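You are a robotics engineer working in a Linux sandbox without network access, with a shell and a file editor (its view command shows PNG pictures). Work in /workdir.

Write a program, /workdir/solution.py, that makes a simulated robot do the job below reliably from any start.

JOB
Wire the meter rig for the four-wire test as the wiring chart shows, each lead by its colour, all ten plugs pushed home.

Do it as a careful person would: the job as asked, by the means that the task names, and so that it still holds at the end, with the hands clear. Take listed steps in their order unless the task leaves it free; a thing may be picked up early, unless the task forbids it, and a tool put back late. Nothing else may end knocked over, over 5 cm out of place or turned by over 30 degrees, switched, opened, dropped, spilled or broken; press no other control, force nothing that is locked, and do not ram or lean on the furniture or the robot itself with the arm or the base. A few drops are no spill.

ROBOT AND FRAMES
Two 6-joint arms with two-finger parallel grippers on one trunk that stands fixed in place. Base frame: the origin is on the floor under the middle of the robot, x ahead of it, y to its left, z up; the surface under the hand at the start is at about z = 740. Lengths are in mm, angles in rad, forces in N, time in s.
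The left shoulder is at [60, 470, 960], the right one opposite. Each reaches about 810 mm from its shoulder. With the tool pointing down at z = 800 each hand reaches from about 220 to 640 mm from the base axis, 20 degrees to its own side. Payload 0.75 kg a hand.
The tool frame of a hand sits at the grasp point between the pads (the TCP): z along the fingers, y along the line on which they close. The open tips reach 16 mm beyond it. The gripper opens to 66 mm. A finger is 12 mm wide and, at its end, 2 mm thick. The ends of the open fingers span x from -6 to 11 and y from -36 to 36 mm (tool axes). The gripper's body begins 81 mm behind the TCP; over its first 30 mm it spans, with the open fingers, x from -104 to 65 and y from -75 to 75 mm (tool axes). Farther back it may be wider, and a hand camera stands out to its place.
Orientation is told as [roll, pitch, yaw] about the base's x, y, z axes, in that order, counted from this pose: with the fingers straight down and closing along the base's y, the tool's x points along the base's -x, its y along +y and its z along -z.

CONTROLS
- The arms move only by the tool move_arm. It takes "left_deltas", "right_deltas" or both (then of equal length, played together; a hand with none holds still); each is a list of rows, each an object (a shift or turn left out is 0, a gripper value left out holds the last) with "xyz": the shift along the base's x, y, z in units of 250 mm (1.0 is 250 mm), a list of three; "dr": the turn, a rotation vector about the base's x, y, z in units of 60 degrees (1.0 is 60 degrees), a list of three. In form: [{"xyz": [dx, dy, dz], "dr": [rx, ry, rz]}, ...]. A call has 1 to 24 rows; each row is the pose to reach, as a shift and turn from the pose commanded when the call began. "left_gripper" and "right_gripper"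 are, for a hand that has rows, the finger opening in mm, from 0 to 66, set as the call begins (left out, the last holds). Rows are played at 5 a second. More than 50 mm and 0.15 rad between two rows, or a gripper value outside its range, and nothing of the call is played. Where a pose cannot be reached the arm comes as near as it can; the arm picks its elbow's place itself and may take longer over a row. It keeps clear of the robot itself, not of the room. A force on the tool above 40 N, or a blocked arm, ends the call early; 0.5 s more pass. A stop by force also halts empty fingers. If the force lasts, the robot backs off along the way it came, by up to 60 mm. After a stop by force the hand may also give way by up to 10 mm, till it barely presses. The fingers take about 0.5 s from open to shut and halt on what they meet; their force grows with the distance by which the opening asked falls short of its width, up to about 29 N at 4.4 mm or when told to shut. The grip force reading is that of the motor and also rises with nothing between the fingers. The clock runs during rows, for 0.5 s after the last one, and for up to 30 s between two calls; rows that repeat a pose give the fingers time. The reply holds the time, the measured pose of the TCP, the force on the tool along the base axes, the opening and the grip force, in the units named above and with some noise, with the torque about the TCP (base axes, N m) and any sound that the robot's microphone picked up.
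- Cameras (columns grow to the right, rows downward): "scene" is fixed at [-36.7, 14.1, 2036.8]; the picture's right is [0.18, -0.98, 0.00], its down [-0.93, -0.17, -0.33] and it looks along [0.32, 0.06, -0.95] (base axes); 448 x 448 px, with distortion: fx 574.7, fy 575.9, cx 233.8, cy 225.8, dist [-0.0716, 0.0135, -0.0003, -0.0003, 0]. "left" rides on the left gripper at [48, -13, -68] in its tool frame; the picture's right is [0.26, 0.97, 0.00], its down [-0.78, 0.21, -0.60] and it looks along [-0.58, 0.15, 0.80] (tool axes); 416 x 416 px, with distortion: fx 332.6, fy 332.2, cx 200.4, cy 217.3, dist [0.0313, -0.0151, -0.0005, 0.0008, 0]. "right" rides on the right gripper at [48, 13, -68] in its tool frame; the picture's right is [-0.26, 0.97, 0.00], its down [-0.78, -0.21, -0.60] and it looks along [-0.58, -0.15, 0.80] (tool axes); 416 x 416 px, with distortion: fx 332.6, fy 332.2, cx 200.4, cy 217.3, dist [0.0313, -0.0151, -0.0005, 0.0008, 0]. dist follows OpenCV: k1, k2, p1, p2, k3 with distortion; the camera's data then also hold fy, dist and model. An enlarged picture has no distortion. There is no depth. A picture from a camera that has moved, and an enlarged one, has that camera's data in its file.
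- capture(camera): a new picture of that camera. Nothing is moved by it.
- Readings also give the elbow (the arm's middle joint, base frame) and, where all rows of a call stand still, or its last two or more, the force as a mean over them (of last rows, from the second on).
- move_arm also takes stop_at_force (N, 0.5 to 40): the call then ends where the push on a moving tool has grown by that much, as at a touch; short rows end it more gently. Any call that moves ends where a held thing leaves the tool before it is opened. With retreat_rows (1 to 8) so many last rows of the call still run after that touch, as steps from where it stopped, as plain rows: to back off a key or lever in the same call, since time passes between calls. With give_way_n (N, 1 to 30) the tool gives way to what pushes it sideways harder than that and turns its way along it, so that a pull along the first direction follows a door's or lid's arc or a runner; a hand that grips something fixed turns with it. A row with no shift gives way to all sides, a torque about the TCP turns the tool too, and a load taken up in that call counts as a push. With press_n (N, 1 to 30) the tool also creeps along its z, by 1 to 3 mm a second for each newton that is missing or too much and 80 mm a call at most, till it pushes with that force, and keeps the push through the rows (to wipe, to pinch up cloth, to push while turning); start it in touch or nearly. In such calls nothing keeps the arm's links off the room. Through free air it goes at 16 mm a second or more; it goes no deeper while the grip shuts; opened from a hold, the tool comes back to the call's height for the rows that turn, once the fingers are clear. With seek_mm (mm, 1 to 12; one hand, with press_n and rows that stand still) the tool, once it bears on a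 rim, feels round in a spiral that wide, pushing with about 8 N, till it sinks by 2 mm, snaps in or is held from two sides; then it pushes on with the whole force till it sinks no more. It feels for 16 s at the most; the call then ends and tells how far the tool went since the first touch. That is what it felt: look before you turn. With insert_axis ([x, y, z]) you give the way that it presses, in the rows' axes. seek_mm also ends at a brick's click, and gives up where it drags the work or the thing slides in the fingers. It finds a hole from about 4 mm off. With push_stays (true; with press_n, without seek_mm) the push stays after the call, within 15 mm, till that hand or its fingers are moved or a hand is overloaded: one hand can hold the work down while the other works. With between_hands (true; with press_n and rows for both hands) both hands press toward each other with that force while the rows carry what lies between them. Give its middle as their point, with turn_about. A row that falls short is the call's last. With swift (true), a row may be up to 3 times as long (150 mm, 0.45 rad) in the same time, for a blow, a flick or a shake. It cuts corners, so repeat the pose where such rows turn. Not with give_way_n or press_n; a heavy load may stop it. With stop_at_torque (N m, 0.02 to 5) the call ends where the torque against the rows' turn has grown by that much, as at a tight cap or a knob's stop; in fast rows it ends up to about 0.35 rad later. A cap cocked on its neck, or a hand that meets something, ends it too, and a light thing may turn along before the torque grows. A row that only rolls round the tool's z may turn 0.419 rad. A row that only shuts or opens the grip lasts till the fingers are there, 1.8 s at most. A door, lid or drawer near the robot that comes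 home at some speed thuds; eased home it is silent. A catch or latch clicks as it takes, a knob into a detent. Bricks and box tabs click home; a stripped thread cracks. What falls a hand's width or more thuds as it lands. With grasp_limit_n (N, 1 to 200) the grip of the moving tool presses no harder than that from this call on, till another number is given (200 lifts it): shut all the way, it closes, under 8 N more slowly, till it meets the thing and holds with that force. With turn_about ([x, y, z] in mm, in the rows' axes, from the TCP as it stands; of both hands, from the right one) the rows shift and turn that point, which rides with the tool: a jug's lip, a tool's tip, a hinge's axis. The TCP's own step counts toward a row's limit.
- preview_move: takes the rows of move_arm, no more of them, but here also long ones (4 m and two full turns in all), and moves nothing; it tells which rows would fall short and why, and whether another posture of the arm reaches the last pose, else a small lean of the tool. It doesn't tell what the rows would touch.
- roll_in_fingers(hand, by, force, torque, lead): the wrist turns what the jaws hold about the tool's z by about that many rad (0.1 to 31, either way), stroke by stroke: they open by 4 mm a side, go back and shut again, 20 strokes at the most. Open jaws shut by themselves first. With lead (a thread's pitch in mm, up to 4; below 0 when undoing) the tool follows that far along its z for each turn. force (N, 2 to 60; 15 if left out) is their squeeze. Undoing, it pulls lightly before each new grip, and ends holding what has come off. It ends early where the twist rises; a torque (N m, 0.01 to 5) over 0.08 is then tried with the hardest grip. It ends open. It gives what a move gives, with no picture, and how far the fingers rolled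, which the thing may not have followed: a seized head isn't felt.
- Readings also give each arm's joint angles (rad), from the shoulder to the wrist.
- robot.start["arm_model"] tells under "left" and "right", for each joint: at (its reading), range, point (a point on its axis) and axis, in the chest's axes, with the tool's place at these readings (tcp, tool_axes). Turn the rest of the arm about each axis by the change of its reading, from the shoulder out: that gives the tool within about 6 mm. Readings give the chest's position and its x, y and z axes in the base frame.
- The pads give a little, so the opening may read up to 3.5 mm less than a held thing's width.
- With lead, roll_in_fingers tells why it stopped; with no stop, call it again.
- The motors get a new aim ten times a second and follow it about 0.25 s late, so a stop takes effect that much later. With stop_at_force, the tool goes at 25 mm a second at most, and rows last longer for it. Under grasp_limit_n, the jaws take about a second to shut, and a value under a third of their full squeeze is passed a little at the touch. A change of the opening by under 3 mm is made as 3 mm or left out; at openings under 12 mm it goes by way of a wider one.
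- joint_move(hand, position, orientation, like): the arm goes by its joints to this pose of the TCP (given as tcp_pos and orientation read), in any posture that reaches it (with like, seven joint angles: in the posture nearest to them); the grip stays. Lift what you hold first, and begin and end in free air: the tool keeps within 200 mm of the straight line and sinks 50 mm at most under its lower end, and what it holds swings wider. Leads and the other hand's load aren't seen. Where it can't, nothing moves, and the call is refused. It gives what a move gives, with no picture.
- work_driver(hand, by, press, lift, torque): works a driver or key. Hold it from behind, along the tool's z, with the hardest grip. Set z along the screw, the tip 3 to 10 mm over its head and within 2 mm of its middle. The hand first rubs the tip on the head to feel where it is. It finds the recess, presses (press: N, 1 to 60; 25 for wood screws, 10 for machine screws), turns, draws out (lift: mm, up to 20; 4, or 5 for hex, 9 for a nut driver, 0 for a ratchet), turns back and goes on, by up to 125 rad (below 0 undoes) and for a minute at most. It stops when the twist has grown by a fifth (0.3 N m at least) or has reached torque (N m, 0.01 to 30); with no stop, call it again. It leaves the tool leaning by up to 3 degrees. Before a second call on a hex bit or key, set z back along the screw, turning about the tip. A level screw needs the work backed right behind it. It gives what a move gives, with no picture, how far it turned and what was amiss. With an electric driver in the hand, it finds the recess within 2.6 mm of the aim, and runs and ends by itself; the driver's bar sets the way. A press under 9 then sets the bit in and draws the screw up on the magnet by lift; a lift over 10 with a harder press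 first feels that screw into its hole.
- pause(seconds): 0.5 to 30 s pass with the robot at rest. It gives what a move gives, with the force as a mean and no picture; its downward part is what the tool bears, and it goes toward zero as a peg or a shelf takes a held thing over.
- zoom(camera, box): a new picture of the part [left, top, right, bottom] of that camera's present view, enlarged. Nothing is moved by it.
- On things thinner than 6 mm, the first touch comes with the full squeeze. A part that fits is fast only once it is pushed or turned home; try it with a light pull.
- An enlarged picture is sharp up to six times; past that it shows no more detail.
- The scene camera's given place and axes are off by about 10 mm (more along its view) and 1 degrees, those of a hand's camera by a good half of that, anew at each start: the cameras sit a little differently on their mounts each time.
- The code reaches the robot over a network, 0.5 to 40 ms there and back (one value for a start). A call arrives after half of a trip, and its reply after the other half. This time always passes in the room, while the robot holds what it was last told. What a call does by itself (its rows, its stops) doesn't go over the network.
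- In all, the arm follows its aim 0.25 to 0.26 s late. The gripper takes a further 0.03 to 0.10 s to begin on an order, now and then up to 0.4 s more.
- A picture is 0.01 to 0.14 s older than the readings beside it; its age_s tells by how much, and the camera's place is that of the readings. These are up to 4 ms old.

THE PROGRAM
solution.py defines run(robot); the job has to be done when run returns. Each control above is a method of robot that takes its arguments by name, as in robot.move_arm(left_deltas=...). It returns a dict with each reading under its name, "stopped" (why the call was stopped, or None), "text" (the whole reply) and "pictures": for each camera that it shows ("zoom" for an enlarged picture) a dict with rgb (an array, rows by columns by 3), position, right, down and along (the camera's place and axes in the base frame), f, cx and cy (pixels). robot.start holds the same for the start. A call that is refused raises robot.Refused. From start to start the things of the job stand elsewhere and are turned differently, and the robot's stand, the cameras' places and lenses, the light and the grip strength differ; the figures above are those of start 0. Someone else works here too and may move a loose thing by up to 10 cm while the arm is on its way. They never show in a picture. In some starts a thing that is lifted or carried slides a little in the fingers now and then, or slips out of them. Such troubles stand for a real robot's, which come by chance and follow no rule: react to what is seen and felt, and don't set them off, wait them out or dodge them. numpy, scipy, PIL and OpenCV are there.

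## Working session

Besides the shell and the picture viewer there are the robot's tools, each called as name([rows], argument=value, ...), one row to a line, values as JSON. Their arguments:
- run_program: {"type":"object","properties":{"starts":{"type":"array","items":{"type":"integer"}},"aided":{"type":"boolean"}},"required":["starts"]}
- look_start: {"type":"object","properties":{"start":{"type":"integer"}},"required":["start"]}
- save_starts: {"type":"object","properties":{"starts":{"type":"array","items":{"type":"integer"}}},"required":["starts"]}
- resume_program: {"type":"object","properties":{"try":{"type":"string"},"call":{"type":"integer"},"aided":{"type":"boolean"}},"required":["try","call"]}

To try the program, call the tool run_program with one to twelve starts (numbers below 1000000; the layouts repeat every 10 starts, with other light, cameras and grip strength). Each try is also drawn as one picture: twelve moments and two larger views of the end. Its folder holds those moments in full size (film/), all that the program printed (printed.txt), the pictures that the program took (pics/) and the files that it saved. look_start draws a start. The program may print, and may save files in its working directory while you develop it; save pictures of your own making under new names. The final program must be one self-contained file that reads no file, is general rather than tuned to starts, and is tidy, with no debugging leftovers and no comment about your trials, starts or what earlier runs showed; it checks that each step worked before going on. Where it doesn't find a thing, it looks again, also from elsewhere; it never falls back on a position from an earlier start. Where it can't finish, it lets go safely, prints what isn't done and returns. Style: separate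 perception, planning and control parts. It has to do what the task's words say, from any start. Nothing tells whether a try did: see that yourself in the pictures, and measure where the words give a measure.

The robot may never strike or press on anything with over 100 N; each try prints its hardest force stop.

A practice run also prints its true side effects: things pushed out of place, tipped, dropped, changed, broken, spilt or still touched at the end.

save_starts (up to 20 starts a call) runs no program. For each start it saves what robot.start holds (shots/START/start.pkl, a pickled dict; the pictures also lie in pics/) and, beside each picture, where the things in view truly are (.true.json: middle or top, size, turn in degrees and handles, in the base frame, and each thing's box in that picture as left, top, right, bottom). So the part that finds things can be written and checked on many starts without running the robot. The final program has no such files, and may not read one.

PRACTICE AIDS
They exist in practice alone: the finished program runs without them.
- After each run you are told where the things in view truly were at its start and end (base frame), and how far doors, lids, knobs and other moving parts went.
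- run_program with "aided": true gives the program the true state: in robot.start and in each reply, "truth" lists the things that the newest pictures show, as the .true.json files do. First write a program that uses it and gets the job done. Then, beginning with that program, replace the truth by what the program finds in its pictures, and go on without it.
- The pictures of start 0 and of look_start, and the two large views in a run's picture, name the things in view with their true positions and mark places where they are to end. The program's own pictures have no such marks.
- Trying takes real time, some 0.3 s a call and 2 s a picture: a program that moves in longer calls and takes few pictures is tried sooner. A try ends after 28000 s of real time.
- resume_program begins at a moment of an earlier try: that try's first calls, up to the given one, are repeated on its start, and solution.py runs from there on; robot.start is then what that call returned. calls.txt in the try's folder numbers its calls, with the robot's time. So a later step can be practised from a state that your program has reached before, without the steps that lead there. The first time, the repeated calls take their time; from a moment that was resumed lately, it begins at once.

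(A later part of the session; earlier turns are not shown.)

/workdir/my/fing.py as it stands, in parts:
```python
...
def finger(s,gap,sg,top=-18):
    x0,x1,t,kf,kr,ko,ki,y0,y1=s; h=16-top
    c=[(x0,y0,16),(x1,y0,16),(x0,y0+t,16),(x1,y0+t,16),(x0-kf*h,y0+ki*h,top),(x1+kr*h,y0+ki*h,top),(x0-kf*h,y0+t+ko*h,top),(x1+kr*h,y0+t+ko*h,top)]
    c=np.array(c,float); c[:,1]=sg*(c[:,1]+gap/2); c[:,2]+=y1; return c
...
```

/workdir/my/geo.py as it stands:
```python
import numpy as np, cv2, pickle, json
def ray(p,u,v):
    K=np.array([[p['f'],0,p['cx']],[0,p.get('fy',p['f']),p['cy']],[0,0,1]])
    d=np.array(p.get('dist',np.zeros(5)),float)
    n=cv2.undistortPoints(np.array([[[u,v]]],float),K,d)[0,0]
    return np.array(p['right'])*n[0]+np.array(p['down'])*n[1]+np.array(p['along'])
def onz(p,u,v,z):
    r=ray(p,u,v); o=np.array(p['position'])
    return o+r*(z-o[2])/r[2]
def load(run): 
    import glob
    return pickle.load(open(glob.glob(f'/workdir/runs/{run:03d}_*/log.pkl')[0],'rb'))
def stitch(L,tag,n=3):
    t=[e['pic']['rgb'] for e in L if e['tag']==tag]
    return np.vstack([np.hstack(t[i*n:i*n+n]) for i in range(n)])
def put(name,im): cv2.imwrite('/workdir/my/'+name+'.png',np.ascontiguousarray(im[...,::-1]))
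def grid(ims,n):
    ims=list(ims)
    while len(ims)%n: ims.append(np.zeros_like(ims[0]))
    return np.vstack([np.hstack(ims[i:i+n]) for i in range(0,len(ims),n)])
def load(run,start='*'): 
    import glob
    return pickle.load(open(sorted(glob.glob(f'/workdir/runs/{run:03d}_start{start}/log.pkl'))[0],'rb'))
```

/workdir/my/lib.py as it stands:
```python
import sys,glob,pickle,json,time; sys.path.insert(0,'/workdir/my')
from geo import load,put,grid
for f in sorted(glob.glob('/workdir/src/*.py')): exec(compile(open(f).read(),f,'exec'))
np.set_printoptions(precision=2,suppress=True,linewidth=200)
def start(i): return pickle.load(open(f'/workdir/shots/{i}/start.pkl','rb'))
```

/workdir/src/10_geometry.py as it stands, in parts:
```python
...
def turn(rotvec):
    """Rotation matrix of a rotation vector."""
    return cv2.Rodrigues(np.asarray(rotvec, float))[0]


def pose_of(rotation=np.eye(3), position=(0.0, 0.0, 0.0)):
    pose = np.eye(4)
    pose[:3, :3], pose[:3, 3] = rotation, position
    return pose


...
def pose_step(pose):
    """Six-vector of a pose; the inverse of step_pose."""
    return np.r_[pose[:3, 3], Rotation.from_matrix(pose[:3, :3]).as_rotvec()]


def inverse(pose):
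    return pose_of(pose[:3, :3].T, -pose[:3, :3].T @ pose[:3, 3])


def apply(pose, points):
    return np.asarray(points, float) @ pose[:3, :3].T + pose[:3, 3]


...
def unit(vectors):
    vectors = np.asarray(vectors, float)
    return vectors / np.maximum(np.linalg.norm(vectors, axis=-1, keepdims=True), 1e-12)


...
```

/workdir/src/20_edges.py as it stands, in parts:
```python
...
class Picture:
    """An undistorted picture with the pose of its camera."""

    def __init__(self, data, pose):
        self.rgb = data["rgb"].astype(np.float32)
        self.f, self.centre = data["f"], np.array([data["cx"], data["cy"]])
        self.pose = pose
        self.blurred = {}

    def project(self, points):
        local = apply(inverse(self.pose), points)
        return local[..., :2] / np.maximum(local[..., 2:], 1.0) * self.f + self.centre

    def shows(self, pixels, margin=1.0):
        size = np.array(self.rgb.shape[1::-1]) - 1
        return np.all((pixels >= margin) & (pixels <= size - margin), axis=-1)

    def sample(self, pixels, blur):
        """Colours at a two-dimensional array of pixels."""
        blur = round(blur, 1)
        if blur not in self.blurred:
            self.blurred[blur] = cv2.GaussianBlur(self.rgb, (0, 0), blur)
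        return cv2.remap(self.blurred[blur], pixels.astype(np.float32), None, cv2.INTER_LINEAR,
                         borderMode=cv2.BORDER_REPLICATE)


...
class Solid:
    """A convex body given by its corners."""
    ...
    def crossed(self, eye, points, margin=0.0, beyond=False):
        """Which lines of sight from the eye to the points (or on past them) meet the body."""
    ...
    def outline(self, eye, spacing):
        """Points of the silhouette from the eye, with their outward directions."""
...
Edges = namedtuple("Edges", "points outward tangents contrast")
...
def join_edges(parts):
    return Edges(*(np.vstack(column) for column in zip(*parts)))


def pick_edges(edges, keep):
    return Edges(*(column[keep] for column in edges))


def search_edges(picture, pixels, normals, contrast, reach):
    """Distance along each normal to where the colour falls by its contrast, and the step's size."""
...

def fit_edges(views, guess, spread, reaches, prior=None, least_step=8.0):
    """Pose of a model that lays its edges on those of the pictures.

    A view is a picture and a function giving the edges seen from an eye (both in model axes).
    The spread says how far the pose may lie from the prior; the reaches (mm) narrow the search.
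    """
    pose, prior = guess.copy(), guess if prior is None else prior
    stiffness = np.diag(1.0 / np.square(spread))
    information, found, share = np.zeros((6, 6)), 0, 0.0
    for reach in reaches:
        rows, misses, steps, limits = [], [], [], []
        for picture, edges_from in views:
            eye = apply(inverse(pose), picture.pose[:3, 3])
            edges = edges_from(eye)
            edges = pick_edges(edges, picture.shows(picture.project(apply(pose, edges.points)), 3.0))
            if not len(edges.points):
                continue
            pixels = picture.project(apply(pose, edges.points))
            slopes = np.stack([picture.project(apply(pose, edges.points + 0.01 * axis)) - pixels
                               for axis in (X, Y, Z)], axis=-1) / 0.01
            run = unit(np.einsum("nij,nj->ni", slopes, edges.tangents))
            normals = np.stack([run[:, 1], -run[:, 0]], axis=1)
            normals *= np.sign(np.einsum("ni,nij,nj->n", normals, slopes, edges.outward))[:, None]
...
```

```bash
cd /workdir && cat > src/00_head.py <<'EOF'
"""Wire the meter rig for the four-wire test with five patch leads.

Lengths are in mm and angles in rad; a pose is a 4 x 4 matrix in the base frame.
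A plug's frame sits on the front of its body with x along the pin. The rig's frame
sits mid-way along the row of sockets with x into them, y to the left and z up.
"""

from collections import namedtuple

import cv2
import numpy as np
from scipy.optimize import least_squares
from scipy.spatial import ConvexHull
from scipy.spatial.transform import Rotation

SIDES = {"left": 1.0, "right": -1.0}
FINGERS_DOWN = np.diag([-1.0, 1.0, -1.0])
ELBOW_STRAIGHT = 0.21
PICTURE_SIZE = 416
EDGES_PER_CLUE = 6.0
TABLE_Z = 740.0

# A finger's end in the tool frame.
TIP_Z, TIP_FRONT, TIP_REAR, TIP_THICKNESS = 15.1, -1.3, 8.7, 1.7

# The plugs.
BODY_LENGTH, BODY_HALF, PIN_LENGTH, RELIEF_LENGTH = 32.0, 6.0, 15.0, 10.0

# The rig: its sockets from left to right, and the heights of its top and foot over them.
SOCKET_Y = (213.0, 173.0, 111.0, 71.0, 9.0, -31.0, -71.0, -111.0, -173.0, -213.0)
RED_SOCKETS = (1, 2, 4, 5, 8)
RIG_TOP, RIG_FOOT, RIG_DEPTH, RIG_HALF = 22.0, -32.0, 110.0, 241.0
EOF
cat > src/22_models.py <<'EOF'
# ======================================================================
# Perception: what the fingers, the plugs and the rig look like
# ======================================================================

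DARK, BLUE, WHITE, GREY = (38, 38, 38), (55, 90, 145), (205, 202, 192), (140, 143, 150)
RED, ORANGE, BRIGHT = (165, 40, 38), (245, 185, 95), (240, 238, 232)

# What sets a lead's colour off from its surroundings, as weights on red, green and blue.
LEAD_CONTRAST = {
    "black": (-0.33, -0.33, -0.33),
    "red": (1.0, -0.5, -0.5),
    "yellow": (0.5, 0.5, -1.0),
    "green": (-0.6, 1.0, -0.4),
    "blue": (-0.6, -0.4, 1.0),
}
PIN_CONTRAST = (0.33, 0.33, 0.33)


def finger_corners(gap, sign, height):
    """Corners, in the tool frame, of the last stretch of one finger."""
    corners = []
    for up in (0.0, height):
        for x in (TIP_FRONT - 0.36 * up, TIP_REAR + 0.194 * up):
            for y in (0.099 * up, TIP_THICKNESS + 0.449 * up):
                corners.append((x, sign * (gap / 2 - 0.06 + y), TIP_Z - up))
    return np.array(corners)


def finger_solids(tool, gap):
    return [Solid(apply(tool, finger_corners(gap, sign, 85.0))) for sign in (1, -1)]


def finger_edges(gap):
    """The fingers' silhouette near their ends."""
    solids = [Solid(finger_corners(gap, sign, 40.0)) for sign in (1, -1)]

    def edges_from(eye):
        parts = []
        for solid in solids:
            points, outward, tangents = solid.outline(eye, 0.5)
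            edges = Edges(points, outward, tangents, np.tile(LEAD_CONTRAST["black"], (len(points), 1)))
            parts.append(pick_edges(edges, points[:, 2] > TIP_Z - 33.0))
        return join_edges(parts)
    return edges_from


def lathe(profile, square=0.0):
    """A solid about the x axis from (x, radius) pairs; square pushes its four quarters apart."""
    angles = np.radians(np.add.outer(np.arange(0, 360, 90), [1.0, 30.0, 60.0, 89.0])).ravel()
    ring = np.c_[np.cos(angles), np.sin(angles)]
    return Solid([(x, *point) for x, radius in profile for point in ring * radius + np.sign(ring) * square])


PLUG_BODY = lathe([(-BODY_LENGTH, 1.4), (0.9 - BODY_LENGTH, 2.2), (-0.9, 2.2), (0.0, 1.4)], BODY_HALF - 2.2)
PLUG_RELIEF = lathe([(-BODY_LENGTH - RELIEF_LENGTH, 2.7), (-BODY_LENGTH, 4.3)])
PLUG_PIN = lathe([(0.0, 1.9), (8.0, 2.1), (PIN_LENGTH - 2.5, 1.95), (PIN_LENGTH, 1.0)])


def plug_edges(colour, with_pin=True):
    """A plug's silhouette."""
    solids = [PLUG_BODY, PLUG_RELIEF] + [PLUG_PIN] * with_pin

    def edges_from(eye):
        parts = []
        for solid in solids:
            points, outward, tangents = solid.outline(eye, 0.5)
            keep = np.hypot(points[:, 1], points[:, 2]) > (0.0 if solid is PLUG_PIN else 2.0)
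            for other in solids:
                if other is not solid:
                    keep &= ~other.crossed(eye, points, 0.3, beyond=True)
            if solid is PLUG_RELIEF:
                keep &= ~CORD_STUB.crossed(eye, points, 0.3, beyond=True)
            contrast = PIN_CONTRAST if solid is PLUG_PIN else LEAD_CONTRAST[colour]
            parts.append(pick_edges(Edges(points, outward, tangents, np.tile(contrast, (len(points), 1))), keep))
        return join_edges(parts)
    return edges_from


CORD_STUB = lathe([(-BODY_LENGTH - RELIEF_LENGTH - 15.0, 2.0), (-BODY_LENGTH - RELIEF_LENGTH, 1.6)])


def bar(y, v, width, height):
    return np.array([(-1, -1), (1, -1), (1, 1), (-1, 1)]) * (width / 2, height / 2) + (y, v)


def cross(y, v, size, stroke):
    long, short = size / 2, stroke / 2
    quarter = np.array([(long, -short), (long, short), (short, short)])
    return np.vstack([quarter @ np.linalg.matrix_power([[0, 1], [-1, 0]], k) for k in range(4)]) + (y, v)


def disc(y, v, radius):
    angles = np.linspace(0, 2 * np.pi, 60, endpoint=False)
    return np.c_[np.cos(angles), np.sin(angles)] * radius + (y, v)


def rig_prints():
    """The shapes printed on the rig: (on its top?, polygon in y and x or z, colour, ground)."""
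    prints = [(True, bar(193.0, 73.0, 60.0, 20.0), DARK, BLUE),
              (True, bar(-51.0, 65.0, 54.3, 14.4), ORANGE, DARK),
              (True, bar(-51.0, 65.0, 56.0, 16.1), DARK, GREY)]
    for y in (9.0, -111.0):
        prints.append((True, bar(y, 47.0, 1.2, 35.0), DARK, GREY))
    for y in (91.0, -193.0):
        prints.append((True, bar(y, 61.1, 74.4, 50.4), BRIGHT, DARK))
        prints.append((True, bar(y, 61.1, 76.0, 52.0), DARK, WHITE))
    for socket, y in enumerate(SOCKET_Y):
        ground = BLUE if socket < 2 else GREY if 4 <= socket < 8 else WHITE
        ink = BRIGHT if socket < 2 else DARK
        prints.append((False, disc(y, 0.0, 9.0), RED if socket in RED_SOCKETS else DARK, ground))
        if ground is GREY:
            continue
        if socket in RED_SOCKETS:
            prints += [(True, cross(y + 0.15, 17.1, 10.8, 2.2), ink, ground),
                       (False, cross(y + 0.15, -18.3, 8.2, 1.7), ink, ground)]
        else:
            prints += [(True, bar(y + 0.15, 20.8, 16.2, 3.4), ink, ground),
                       (False, bar(y + 0.15, -15.4, 12.3, 2.5), ink, ground)]
    return prints


def print_edges(on_top, polygon, colour, ground):
    sides = np.roll(polygon, -1, axis=0) - polygon
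    lengths = np.linalg.norm(sides, axis=1)
    places, runs = [], []
    for start, side, length in zip(polygon, sides, lengths):
        count = max(1, int((length - 1.0) / 1.2))
        steps = length / 2 + (np.arange(count) - (count - 1) / 2) * 1.2
        places.append(start + np.outer(steps, side / length))
        runs.append(np.tile(side / length, (count, 1)))
    places, runs = np.vstack(places), np.vstack(runs)
    plane = np.array([Y, X if on_top else Z])
    contrast = unit(np.subtract(colour, ground)) / np.sqrt(3.0)
    return Edges(places @ plane + on_top * RIG_TOP * Z, np.c_[runs[:, 1], -runs[:, 0]] @ plane, runs @ plane,
                 np.tile(contrast, (len(places), 1)))


RIG_EDGES = join_edges([print_edges(*shape) for shape in rig_prints()])


def rig_edges(eye):
    """The printed edges on those faces of the rig that are seen steeply enough."""
    sight = unit(eye - RIG_EDGES.points)
    steep = np.where(RIG_EDGES.points[:, 0] > 0, sight[:, 2], -sight[:, 0])
    return pick_edges(RIG_EDGES, steep > 0.2)
EOF
python3 - <<'EOF'
s=open('/workdir/src/20_edges.py').read()
s=s.replace('''    """An undistorted picture with the pose of its camera."""

    def __init__(self, data, pose):''','''    """An undistorted picture, the pose of its camera and the solids that stand in its way."""

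    def __init__(self, data, pose, blockers=()):''')
s=s.replace("        self.pose = pose\n","        self.pose, self.blockers = pose, blockers\n")
s=s.replace('''    def shows(self, pixels, margin=1.0):
        size = np.array(self.rgb.shape[1::-1]) - 1
        return np.all((pixels >= margin) & (pixels <= size - margin), axis=-1)
''','''    def shows(self, points, margin=0.0):
        """Which points are in the picture and clear, by the margin, of what stands in its way."""
        pixels = self.project(points)
        shown = np.all((pixels >= 3.0) & (pixels <= PICTURE_SIZE - 4.0), axis=-1)
        for solid in self.blockers:
            shown[shown] = ~solid.crossed(self.pose[:3, 3], points[shown], margin)
        return shown
''')
s=s.replace("picture.shows(picture.project(apply(pose, edges.points)), 3.0)","picture.shows(apply(pose, edges.points), margin)")
s=s.replace("prior=None, least_step=8.0):","prior=None, least_step=8.0, margin=1.5):")
open('/workdir/src/20_edges.py','w').write(s)
EOF
cat >> my/lib.py <<'EOF'
MN={'left':pose_of(turn([-0.5443,-0.419,1.263]),[47.5,-12.45,-67.55]),'right':pose_of(turn([-0.448,-0.582,1.758]),[47.5,12.45,-67.55])}
def draw(pic,edges_from,pose,im=None,col=(255,0,255),margin=0.3,up=1):
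    if im is None: im=cv2.resize(pic.rgb.astype(np.uint8),None,fx=up,fy=up,interpolation=cv2.INTER_CUBIC)
    e=edges_from(apply(inverse(pose),pic.pose[:3,3])); P=apply(pose,e.points); P=P[pic.shows(P,margin)]
    for u,v in np.round((pic.project(P)+0.5)*up-0.5).astype(int): im[v,u]=col
    return im
EOF
cat > my/t_rig.py <<'EOF'
exec(open('my/lib.py').read())
S=pickle.load(open('my/sfm.pkl','rb')); L=load(6); Rr,o=pickle.load(open('my/frame.pkl','rb'))
k=40/39.
allv=[]
for i,t in enumerate(S['tags']):
    es=[e for e in L if e['tag']==t+'t']; side=es[0]['side']
    cam=pose_of(Rr.T@S['Rs'][i],Rr.T@(S['Os'][i]-o)*k+[0,48.4,22.1])
    tool=cam@inverse(pose_of(position=[-5.4,-.7,10] if side=='left' else [1.7,1,0])@MN[side])
    pics=[Picture(e['pic'],cam,finger_solids(tool,66)) for e in es]
    t0=time.time(); f=fit_edges([(p,rig_edges) for p in pics],np.eye(4),[5,5,5,.05,.05,.05],[2,1,0.6,0.6],margin=2)
    print(t,f.found,round(f.share,2),pose_step(inverse(cam)@f.pose@cam)*[1,1,1,57,57,57],round(time.time()-t0,2))
    allv.append((pics,f.pose))
pickle.dump([(p) for _,p in allv],open('my/rigposes.pkl','wb'))
# per-shape residuals
prints=rig_prints(); E=[print_edges(*s) for s in prints]
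for s,e in zip(prints,E):
    A=[];b=[]
    for pics,pose in allv:
        for p in pics:
            eye=apply(inverse(pose),p.pose[:3,3]); sight=unit(eye-e.points)
            ee=pick_edges(e,p.shows(apply(pose,e.points),2)&((sight[:,2] if s[0] else -sight[:,0])>0.25))
            if len(ee.points)<5: continue
            px=p.project(apply(pose,ee.points)); sl=np.stack([p.project(apply(pose,ee.points+0.01*a))-px for a in (X,Y,Z)],-1)/0.01
            run=unit(np.einsum('nij,nj->ni',sl,ee.tangents)); n=np.c_[run[:,1],-run[:,0]]; n*=np.sign(np.einsum('ni,nij,nj->n',n,sl,ee.outward))[:,None]
            m,st=search_edges(p,px,n,ee.contrast,2.5); push=np.einsum('ni,nij->nj',n,sl); ok=(st>12)&(np.abs(m)<2)
            A.append(np.c_[push,(push*ee.outward).sum(1),np.ones(len(m))][ok]); b.append(m[ok])
    A=np.vstack(A);b=np.concatenate(b); x=np.linalg.lstsq(A,b,rcond=None)[0]
    print(s[0],s[1].mean(0),len(s[1]),len(b),'shift xyz,grow mm,px',x,'rms',np.std(b-A@x).round(2))
EOF
python3 my/t_rig.py
```

```text
left0 437 1.0 [ 0.41  0.37 -0.76  0.1  -0.17  0.  ] 0.03
left1 346 0.99 [-0.12 -0.26 -0.44 -0.08 -0.04  0.03] 0.04
left2 733 1.0 [-0.36  1.41 -0.72  0.34 -0.01 -0.03] 0.03
left3 577 0.96 [ 0.45 -0.23 -0.47 -0.05 -0.22 -0.06] 0.03
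left4 417 1.0 [ 0.03 -0.17 -0.36  0.02 -0.11  0.04] 0.03
left5 356 0.99 [ 0.23 -0.12 -0.41 -0.   -0.12 -0.01] 0.03
left6 836 1.0 [-0.29 -0.11 -0.33 -0.03 -0.02  0.01] 0.03
left7 684 0.96 [ 0.27 -0.03 -0.67 -0.01 -0.24 -0.04] 0.04
left8 845 1.0 [-0.73  0.72 -0.14  0.16  0.06 -0.01] 0.04
left9 669 0.93 [-0.28  0.09 -0.4   0.05 -0.04  0.08] 0.03
left10 599 0.99 [-0.32 -0.03 -0.13  0.03 -0.    0.11] 0.03
left11 686 0.99 [ 0.35  0.09 -0.67  0.08 -0.2  -0.01] 0.03
left12 814 1.0 [ 0.36 -0.95 -0.07 -0.24 -0.16 -0.03] 0.03
left13 611 0.95 [ 0.05 -0.8  -0.21 -0.28 -0.11 -0.05] 0.04
left14 790 1.0 [-0.89 -0.25  0.24 -0.09  0.11  0.  ] 0.03
left15 721 0.93 [-0.25 -1.01  0.24 -0.34  0.01  0.03] 0.03
left16 390 0.96 [-0.08 -0.67 -0.03 -0.25 -0.06  0.06] 0.03
left17 870 1.0 [ 0.21 -0.57 -0.13 -0.14 -0.15 -0.07] 0.04
left18 653 0.97 [-0.27 -2.01  0.44 -0.5  -0.02 -0.07] 0.03
left19 602 0.98 [-0.3  -1.23  0.24 -0.4   0.   -0.06] 0.04
left20 586 0.99 [-0.57 -1.22  0.6  -0.37  0.08  0.04] 0.03
left21 402 0.99 [-0.37 -0.89  0.41 -0.36  0.03  0.01] 0.03
left22 939 0.99 [-0.04 -1.04  0.26 -0.28 -0.1  -0.11] 0.03
right0 591 0.99 [ 0.44 -0.44  0.78 -0.04 -0.01  0.04] 0.03
right1 620 0.99 [ 0.51 -0.48  0.52 -0.08 -0.02  0.04] 0.04
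right2 773 0.99 [ 0.21 -0.08  1.03  0.01  0.04  0.08] 0.03
right3 684 0.99 [ 0.36 -0.23  0.55 -0.04  0.02  0.03] 0.03
right4 613 1.0 [ 0.6  -0.55  1.24 -0.2  -0.04 -0.04] 0.04
right5 480 0.99 [-0.03 -0.49  0.41 -0.06  0.14  0.06] 0.03
right6 795 0.99 [-0.39 -1.3   1.05 -0.27  0.13  0.05] 0.03
right7 611 0.99 [-0.3  -0.93  0.52 -0.25  0.11  0.07] 0.04
right8 799 1.0 [-0.1  -0.41  0.68 -0.07  0.04  0.05] 0.03
right9 715 0.99 [ 0.16 -1.19  0.81 -0.32 -0.04  0.02] 0.03
right10 531 0.98 [ 0.21 -0.46  0.42 -0.17 -0.07 -0.04] 0.03
right11 724 0.99 [-0.48 -0.75  0.8  -0.19  0.18  0.1 ] 0.04
right12 726 1.0 [-0.75 -1.39  0.73 -0.33  0.15  0.11] 0.03
right13 628 1.0 [-0.52 -1.2   0.5  -0.36  0.11  0.08] 0.04
right14 540 1.0 [-0.49 -0.7   0.49 -0.21  0.12  0.05] 0.03
right15 526 1.0 [-0.16 -0.1  -0.32 -0.13  0.03 -0.05] 0.03
right16 735 1.0 [-0.7  -0.74  0.78 -0.22  0.18  0.08] 0.03
True [193.  73.] 4 1389 shift xyz,grow mm,px [ 0.05 -0.04  0.01  0.01 -0.25] rms 0.15
True [-51.  65.] 4 1651 shift xyz,grow mm,px [ 0.07 -0.01 -0.02  0.07 -0.8 ] rms 0.19
True [-51.  65.] 4 1726 shift xyz,grow mm,px [ 0.07 -0.03 -0.02 -0.17  0.47] rms 0.21
True [ 9. 47.] 4 758 shift xyz,grow mm,px [ 0.14  0.09  0.01  0.09 -0.01] rms 0.22
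True [-111.   47.] 4 795 shift xyz,grow mm,px [0.17 0.   0.03 0.11 0.08] rms 0.2
True [91.  61.1] 4 2693 shift xyz,grow mm,px [ 0.12 -0.02 -0.04  0.22 -1.13] rms 0.3
True [91.  61.1] 4 2781 shift xyz,grow mm,px [ 0.14 -0.02 -0.03 -0.13  0.46] rms 0.29
True [-193.    61.1] 4 2397 shift xyz,grow mm,px [ 0.12  0.   -0.03  0.06 -0.74] rms 0.24
True [-193.    61.1] 4 2474 shift xyz,grow mm,px [ 0.12  0.01 -0.01 -0.07  0.24] rms 0.22
False [213.  -0.] 60 458 shift xyz,grow mm,px [-0.02 -0.02 -0.04  0.07 -0.21] rms 0.14
True [213.15  20.8 ] 4 202 shift xyz,grow mm,px [-0.01 -0.1   0.14  0.04  0.29] rms 0.18
False [213.15 -15.4 ] 4 182 shift xyz,grow mm,px [ 0.   -0.03 -0.1   0.06  0.28] rms 0.17
False [173.  -0.] 60 559 shift xyz,grow mm,px [ 0.04 -0.   -0.09  0.04 -0.06] rms 0.2
True [173.15  17.1 ] 12 194 shift xyz,grow mm,px [0.13 0.05 0.06 0.08 0.26] rms 0.21
False [173.15 -18.3 ] 12 114 shift xyz,grow mm,px [ 0.03  0.08 -0.1  -0.04  0.49] rms 0.17
False [111.  -0.] 60 633 shift xyz,grow mm,px [ 0.05  0.05 -0.14  0.1  -0.33] rms 0.24
True [111.15  17.1 ] 12 214 shift xyz,grow mm,px [ 0.09  0.04  0.04 -0.   -0.21] rms 0.25
False [111.15 -18.3 ] 12 161 shift xyz,grow mm,px [ 0.01  0.07 -0.06 -0.08  0.13] rms 0.26
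False [71. -0.] 60 710 shift xyz,grow mm,px [ 0.04 -0.01 -0.09  0.04 -0.37] rms 0.23
True [71.15 20.8 ] 4 294 shift xyz,grow mm,px [ 0.03  0.07  0.12  0.07 -0.43] rms 0.22
False [ 71.15 -15.4 ] 4 245 shift xyz,grow mm,px [-0.05  0.06 -0.03  0.03 -0.15] rms 0.2
False [ 9. -0.] 60 684 shift xyz,grow mm,px [-0.   -0.02 -0.02  0.06 -0.25] rms 0.17
False [-31.  -0.] 60 603 shift xyz,grow mm,px [-0.   -0.   -0.02  0.04 -0.13] rms 0.19
False [-71.  -0.] 60 740 shift xyz,grow mm,px [ 0.   -0.   -0.02  0.02  0.01] rms 0.18
False [-111.   -0.] 60 760 shift xyz,grow mm,px [ 0.05 -0.02 -0.07  0.05 -0.07] rms 0.21
False [-173.   -0.] 60 814 shift xyz,grow mm,px [ 0.04  0.05 -0.1   0.12 -0.16] rms 0.2
True [-172.85   17.1 ] 12 248 shift xyz,grow mm,px [ 0.05  0.01  0.09  0.03 -0.1 ] rms 0.25
False [-172.85  -18.3 ] 12 180 shift xyz,grow mm,px [ 0.03  0.06 -0.06 -0.03  0.12] rms 0.19
False [-213.   -0.] 60 610 shift xyz,grow mm,px [ 0.03 -0.   -0.12  0.03 -0.12] rms 0.15
True [-212.85   20.8 ] 4 237 shift xyz,grow mm,px [ 0.04  0.12  0.08  0.05 -0.14] rms 0.18
False [-212.85  -15.4 ] 4 210 shift xyz,grow mm,px [ 0.02  0.06 -0.12  0.09 -0.12] rms 0.12
```

```bash
cd /workdir && ls -la . src exp my runs && cat src/00_head.py src/10_geometry.py
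```

```text
.:
total 48
drwxr-xr-x  9 agent agent 4096 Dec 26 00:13 .
drwxr-xr-x 22 root  root  4096 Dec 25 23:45 ..
drwxr-xr-x  2 agent agent 4096 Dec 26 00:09 exp
drwxr-xr-x  2 agent agent 4096 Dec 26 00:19 my
drwxr-xr-x  2 agent agent 4096 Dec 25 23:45 pics
drwxr-xr-x 10 agent agent 4096 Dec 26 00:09 runs
drwxr-xr-x 22 agent agent 4096 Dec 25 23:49 shots
-rw-r--r--  1 agent agent 4397 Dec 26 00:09 solution.py
drwxr-xr-x  2 agent agent 4096 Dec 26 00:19 src
drwxr-xr-x  3 agent agent 4096 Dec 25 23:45 start0

exp:
total 32
drwxr-xr-x 2 agent agent 4096 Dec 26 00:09 .
drwxr-xr-x 9 agent agent 4096 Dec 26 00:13 ..
-rw-r--r-- 1 agent agent 2197 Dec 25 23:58 base.py
-rw-r--r-- 1 agent agent  565 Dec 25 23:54 e2.py
-rw-r--r-- 1 agent agent 1105 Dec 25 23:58 e3.py
-rw-r--r-- 1 agent agent 1456 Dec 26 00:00 e4.py
-rw-r--r-- 1 agent agent  810 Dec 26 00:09 e5.py
-rw-r--r-- 1 agent agent 1390 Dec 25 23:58 kin.py

my:
total 17360
drwxr-xr-x 2 agent agent    4096 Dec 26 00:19 .
drwxr-xr-x 9 agent agent    4096 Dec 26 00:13 ..
-rw-r--r-- 1 agent agent 1786452 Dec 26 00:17 a.png
-rw-r--r-- 1 agent agent 1650320 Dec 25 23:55 b.png
-rw-r--r-- 1 agent agent     591 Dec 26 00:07 cal1.pkl
-rw-r--r-- 1 agent agent    2323 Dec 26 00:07 cal1.py
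-rw-r--r-- 1 agent agent    3766 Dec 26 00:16 fing.py
-rw-r--r-- 1 agent agent     907 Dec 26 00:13 fing2.py
-rw-r--r-- 1 agent agent     278 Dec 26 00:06 frame.pkl
-rw-r--r-- 1 agent agent    1079 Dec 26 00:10 geo.py
-rw-r--r-- 1 agent agent     993 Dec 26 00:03 id1.py
-rw-r--r-- 1 agent agent    1388 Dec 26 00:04 id2.py
-rw-r--r-- 1 agent agent     832 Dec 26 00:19 lib.py
-rw-r--r-- 1 agent agent    1378 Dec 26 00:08 meas.py
-rw-r--r-- 1 agent agent 4925290 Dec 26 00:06 rect.npz
-rw-r--r-- 1 agent agent    2168 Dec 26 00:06 rect.py
-rw-r--r-- 1 agent agent    6522 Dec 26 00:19 rigposes.pkl
-rw-r--r-- 1 agent agent 2492266 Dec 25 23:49 scenes0.png
-rw-r--r-- 1 agent agent 2610239 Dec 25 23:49 scenes1.png
-rw-r--r-- 1 agent agent 1243646 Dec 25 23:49 scenes2.png
-rw-r--r-- 1 agent agent 2963745 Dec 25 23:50 scenes3.png
-rw-r--r-- 1 agent agent   14589 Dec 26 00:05 sfm.pkl
-rw-r--r-- 1 agent agent    4189 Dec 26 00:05 sfm.py
-rw-r--r-- 1 agent agent    1859 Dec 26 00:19 t_rig.py

runs:
total 40
drwxr-xr-x 10 agent agent 4096 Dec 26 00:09 .
drwxr-xr-x  9 agent agent 4096 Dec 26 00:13 ..
drwxr-xr-x  3 agent agent 4096 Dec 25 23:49 002_start1
drwxr-xr-x  4 agent agent 4096 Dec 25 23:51 003_start0
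drwxr-xr-x  4 agent agent 4096 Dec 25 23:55 004_start0
drwxr-xr-x  4 agent agent 4096 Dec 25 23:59 005_start0
drwxr-xr-x  4 agent agent 4096 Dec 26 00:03 006_start0
drwxr-xr-x  4 agent agent 4096 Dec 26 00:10 007_start0
drwxr-xr-x  4 agent agent 4096 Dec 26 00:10 007_start1
drwxr-xr-x  4 agent agent 4096 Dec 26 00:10 007_start2

src:
total 36
drwxr-xr-x 2 agent agent 4096 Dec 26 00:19 .
drwxr-xr-x 9 agent agent 4096 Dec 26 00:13 ..
-rw-r--r-- 1 agent agent 1125 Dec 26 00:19 00_head.py
-rw-r--r-- 1 agent agent 4256 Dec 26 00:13 10_geometry.py
-rw-r--r-- 1 agent agent 7498 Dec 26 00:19 20_edges.py
-rw-r--r-- 1 agent agent 6279 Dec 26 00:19 22_models.py
"""Wire the meter rig for the four-wire test with five patch leads.

Lengths are in mm and angles in rad; a pose is a 4 x 4 matrix in the base frame.
A plug's frame sits on the front of its body with x along the pin. The rig's frame
sits mid-way along the row of sockets with x into them, y to the left and z up.
"""

from collections import namedtuple

import cv2
import numpy as np
from scipy.optimize import least_squares
from scipy.spatial import ConvexHull
from scipy.spatial.transform import Rotation

SIDES = {"left": 1.0, "right": -1.0}
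FINGERS_DOWN = np.diag([-1.0, 1.0, -1.0])
ELBOW_STRAIGHT = 0.21
PICTURE_SIZE = 416
EDGES_PER_CLUE = 6.0
TABLE_Z = 740.0

# A finger's end in the tool frame.
TIP_Z, TIP_FRONT, TIP_REAR, TIP_THICKNESS = 15.1, -1.3, 8.7, 1.7

# The plugs.
BODY_LENGTH, BODY_HALF, PIN_LENGTH, RELIEF_LENGTH = 32.0, 6.0, 15.0, 10.0

# The rig: its sockets from left to right, and the heights of its top and foot over them.
SOCKET_Y = (213.0, 173.0, 111.0, 71.0, 9.0, -31.0, -71.0, -111.0, -173.0, -213.0)
RED_SOCKETS = (1, 2, 4, 5, 8)
RIG_TOP, RIG_FOOT, RIG_DEPTH, RIG_HALF = 22.0, -32.0, 110.0, 241.0
# ======================================================================
# Geometry
# ======================================================================

X, Y, Z = np.eye(3)


def turn(rotvec):
    """Rotation matrix of a rotation vector."""
    return cv2.Rodrigues(np.asarray(rotvec, float))[0]


def pose_of(rotation=np.eye(3), position=(0.0, 0.0, 0.0)):
    pose = np.eye(4)
    pose[:3, :3], pose[:3, 3] = rotation, position
    return pose


def step_pose(step):
    """Pose of a six-vector: shift, then rotation vector."""
    return pose_of(turn(step[3:6]), step[:3])


def pose_step(pose):
    """Six-vector of a pose; the inverse of step_pose."""
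    return np.r_[pose[:3, 3], Rotation.from_matrix(pose[:3, :3]).as_rotvec()]


def inverse(pose):
    return pose_of(pose[:3, :3].T, -pose[:3, :3].T @ pose[:3, 3])


def apply(pose, points):
    return np.asarray(points, float) @ pose[:3, :3].T + pose[:3, 3]


def shifted(pose, shift):
    """The pose moved along the base axes."""
    return pose_of(pose[:3, :3], pose[:3, 3] + np.asarray(shift, float))


def along(pose, distance):
    """The pose moved along its own x."""
    return shifted(pose, distance * pose[:3, 0])


def flat_pose(x, y, z, heading):
    return pose_of(turn(heading * Z), (x, y, z))


def heading_of(pose):
    return np.arctan2(pose[1, 0], pose[0, 0])


def pose_gap(start, end):
    """Shift and turn, both in base axes, that take one pose to another."""
    return np.r_[end[:3, 3] - start[:3, 3], Rotation.from_matrix(end[:3, :3] @ start[:3, :3].T).as_rotvec()]


def blend(start, end, share):
    gap = pose_gap(start, end) * share
    return pose_of(turn(gap[3:]) @ start[:3, :3], start[:3, 3] + gap[:3])


def unit(vectors):
    vectors = np.asarray(vectors, float)
    return vectors / np.maximum(np.linalg.norm(vectors, axis=-1, keepdims=True), 1e-12)


def tool_rotation(heading=0.0, pitch=0.0, roll=0.0):
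    """Fingers down, leaned forward by pitch, rolled about the heading, then headed."""
    return turn(heading * Z) @ turn(roll * X) @ turn(-pitch * Y) @ FINGERS_DOWN


class Kinematics:
    """The six joints of one arm, as the robot describes them."""

    MOVING = [0, 1, 3, 4, 5, 6]
    LEVER = np.array([1.0, 1.0, 1.0, 200.0, 200.0, 200.0])

    def __init__(self, start, side):
        model = start["arm_model"][side]
        chest = pose_of(position=np.round(start["chest position"]))
        self.rest = np.array(model["at"])[self.MOVING]
        self.points = apply(chest, model["point"])[self.MOVING]
        self.axes = unit(np.array(model["axis"])[self.MOVING])
        self.low, self.high = np.array(model["range"])[self.MOVING].T
        self.low[2] = ELBOW_STRAIGHT
        self.tool = chest @ pose_of(Rotation.from_matrix(np.transpose(model["tool_axes"])).as_matrix(), model["tcp"])

    def chain(self, angles):
        """Tool pose, and the joints' points and axes, at these angles."""
        link, points, axes = np.eye(4), [], []
        for point, axis, angle in zip(self.points, self.axes, angles - self.rest):
            points.append(link[:3, :3] @ point + link[:3, 3])
            axes.append(link[:3, :3] @ axis)
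            rotation = turn(axis * angle)
            link = link @ pose_of(rotation, point - rotation @ point)
        return link @ self.tool, np.array(points), np.array(axes)

    def forward(self, angles):
        return self.chain(angles)[0]

    def jacobian(self, angles):
        tool, points, axes = self.chain(angles)
        return tool, np.vstack([np.cross(axes, tool[:3, 3] - points).T, axes.T])

    def solve(self, pose, guess):
        """Angles nearest the guess that give the pose, and the miss in mm."""
        angles, miss = np.array(guess, float), np.inf
        for _ in range(40):
            tool, jacobian = self.jacobian(angles)
            error, jacobian = pose_gap(tool, pose) * self.LEVER, jacobian * self.LEVER[:, None]
            last, miss = miss, np.linalg.norm(error)
            if miss < 0.01 or abs(last - miss) < 1e-3 * miss:
                break
            step = np.linalg.solve(jacobian.T @ jacobian + np.eye(6), jacobian.T @ error)
            angles = np.clip(angles + step * min(1.0, 0.4 / np.abs(step).max()), self.low, self.high)
        return angles, miss
```

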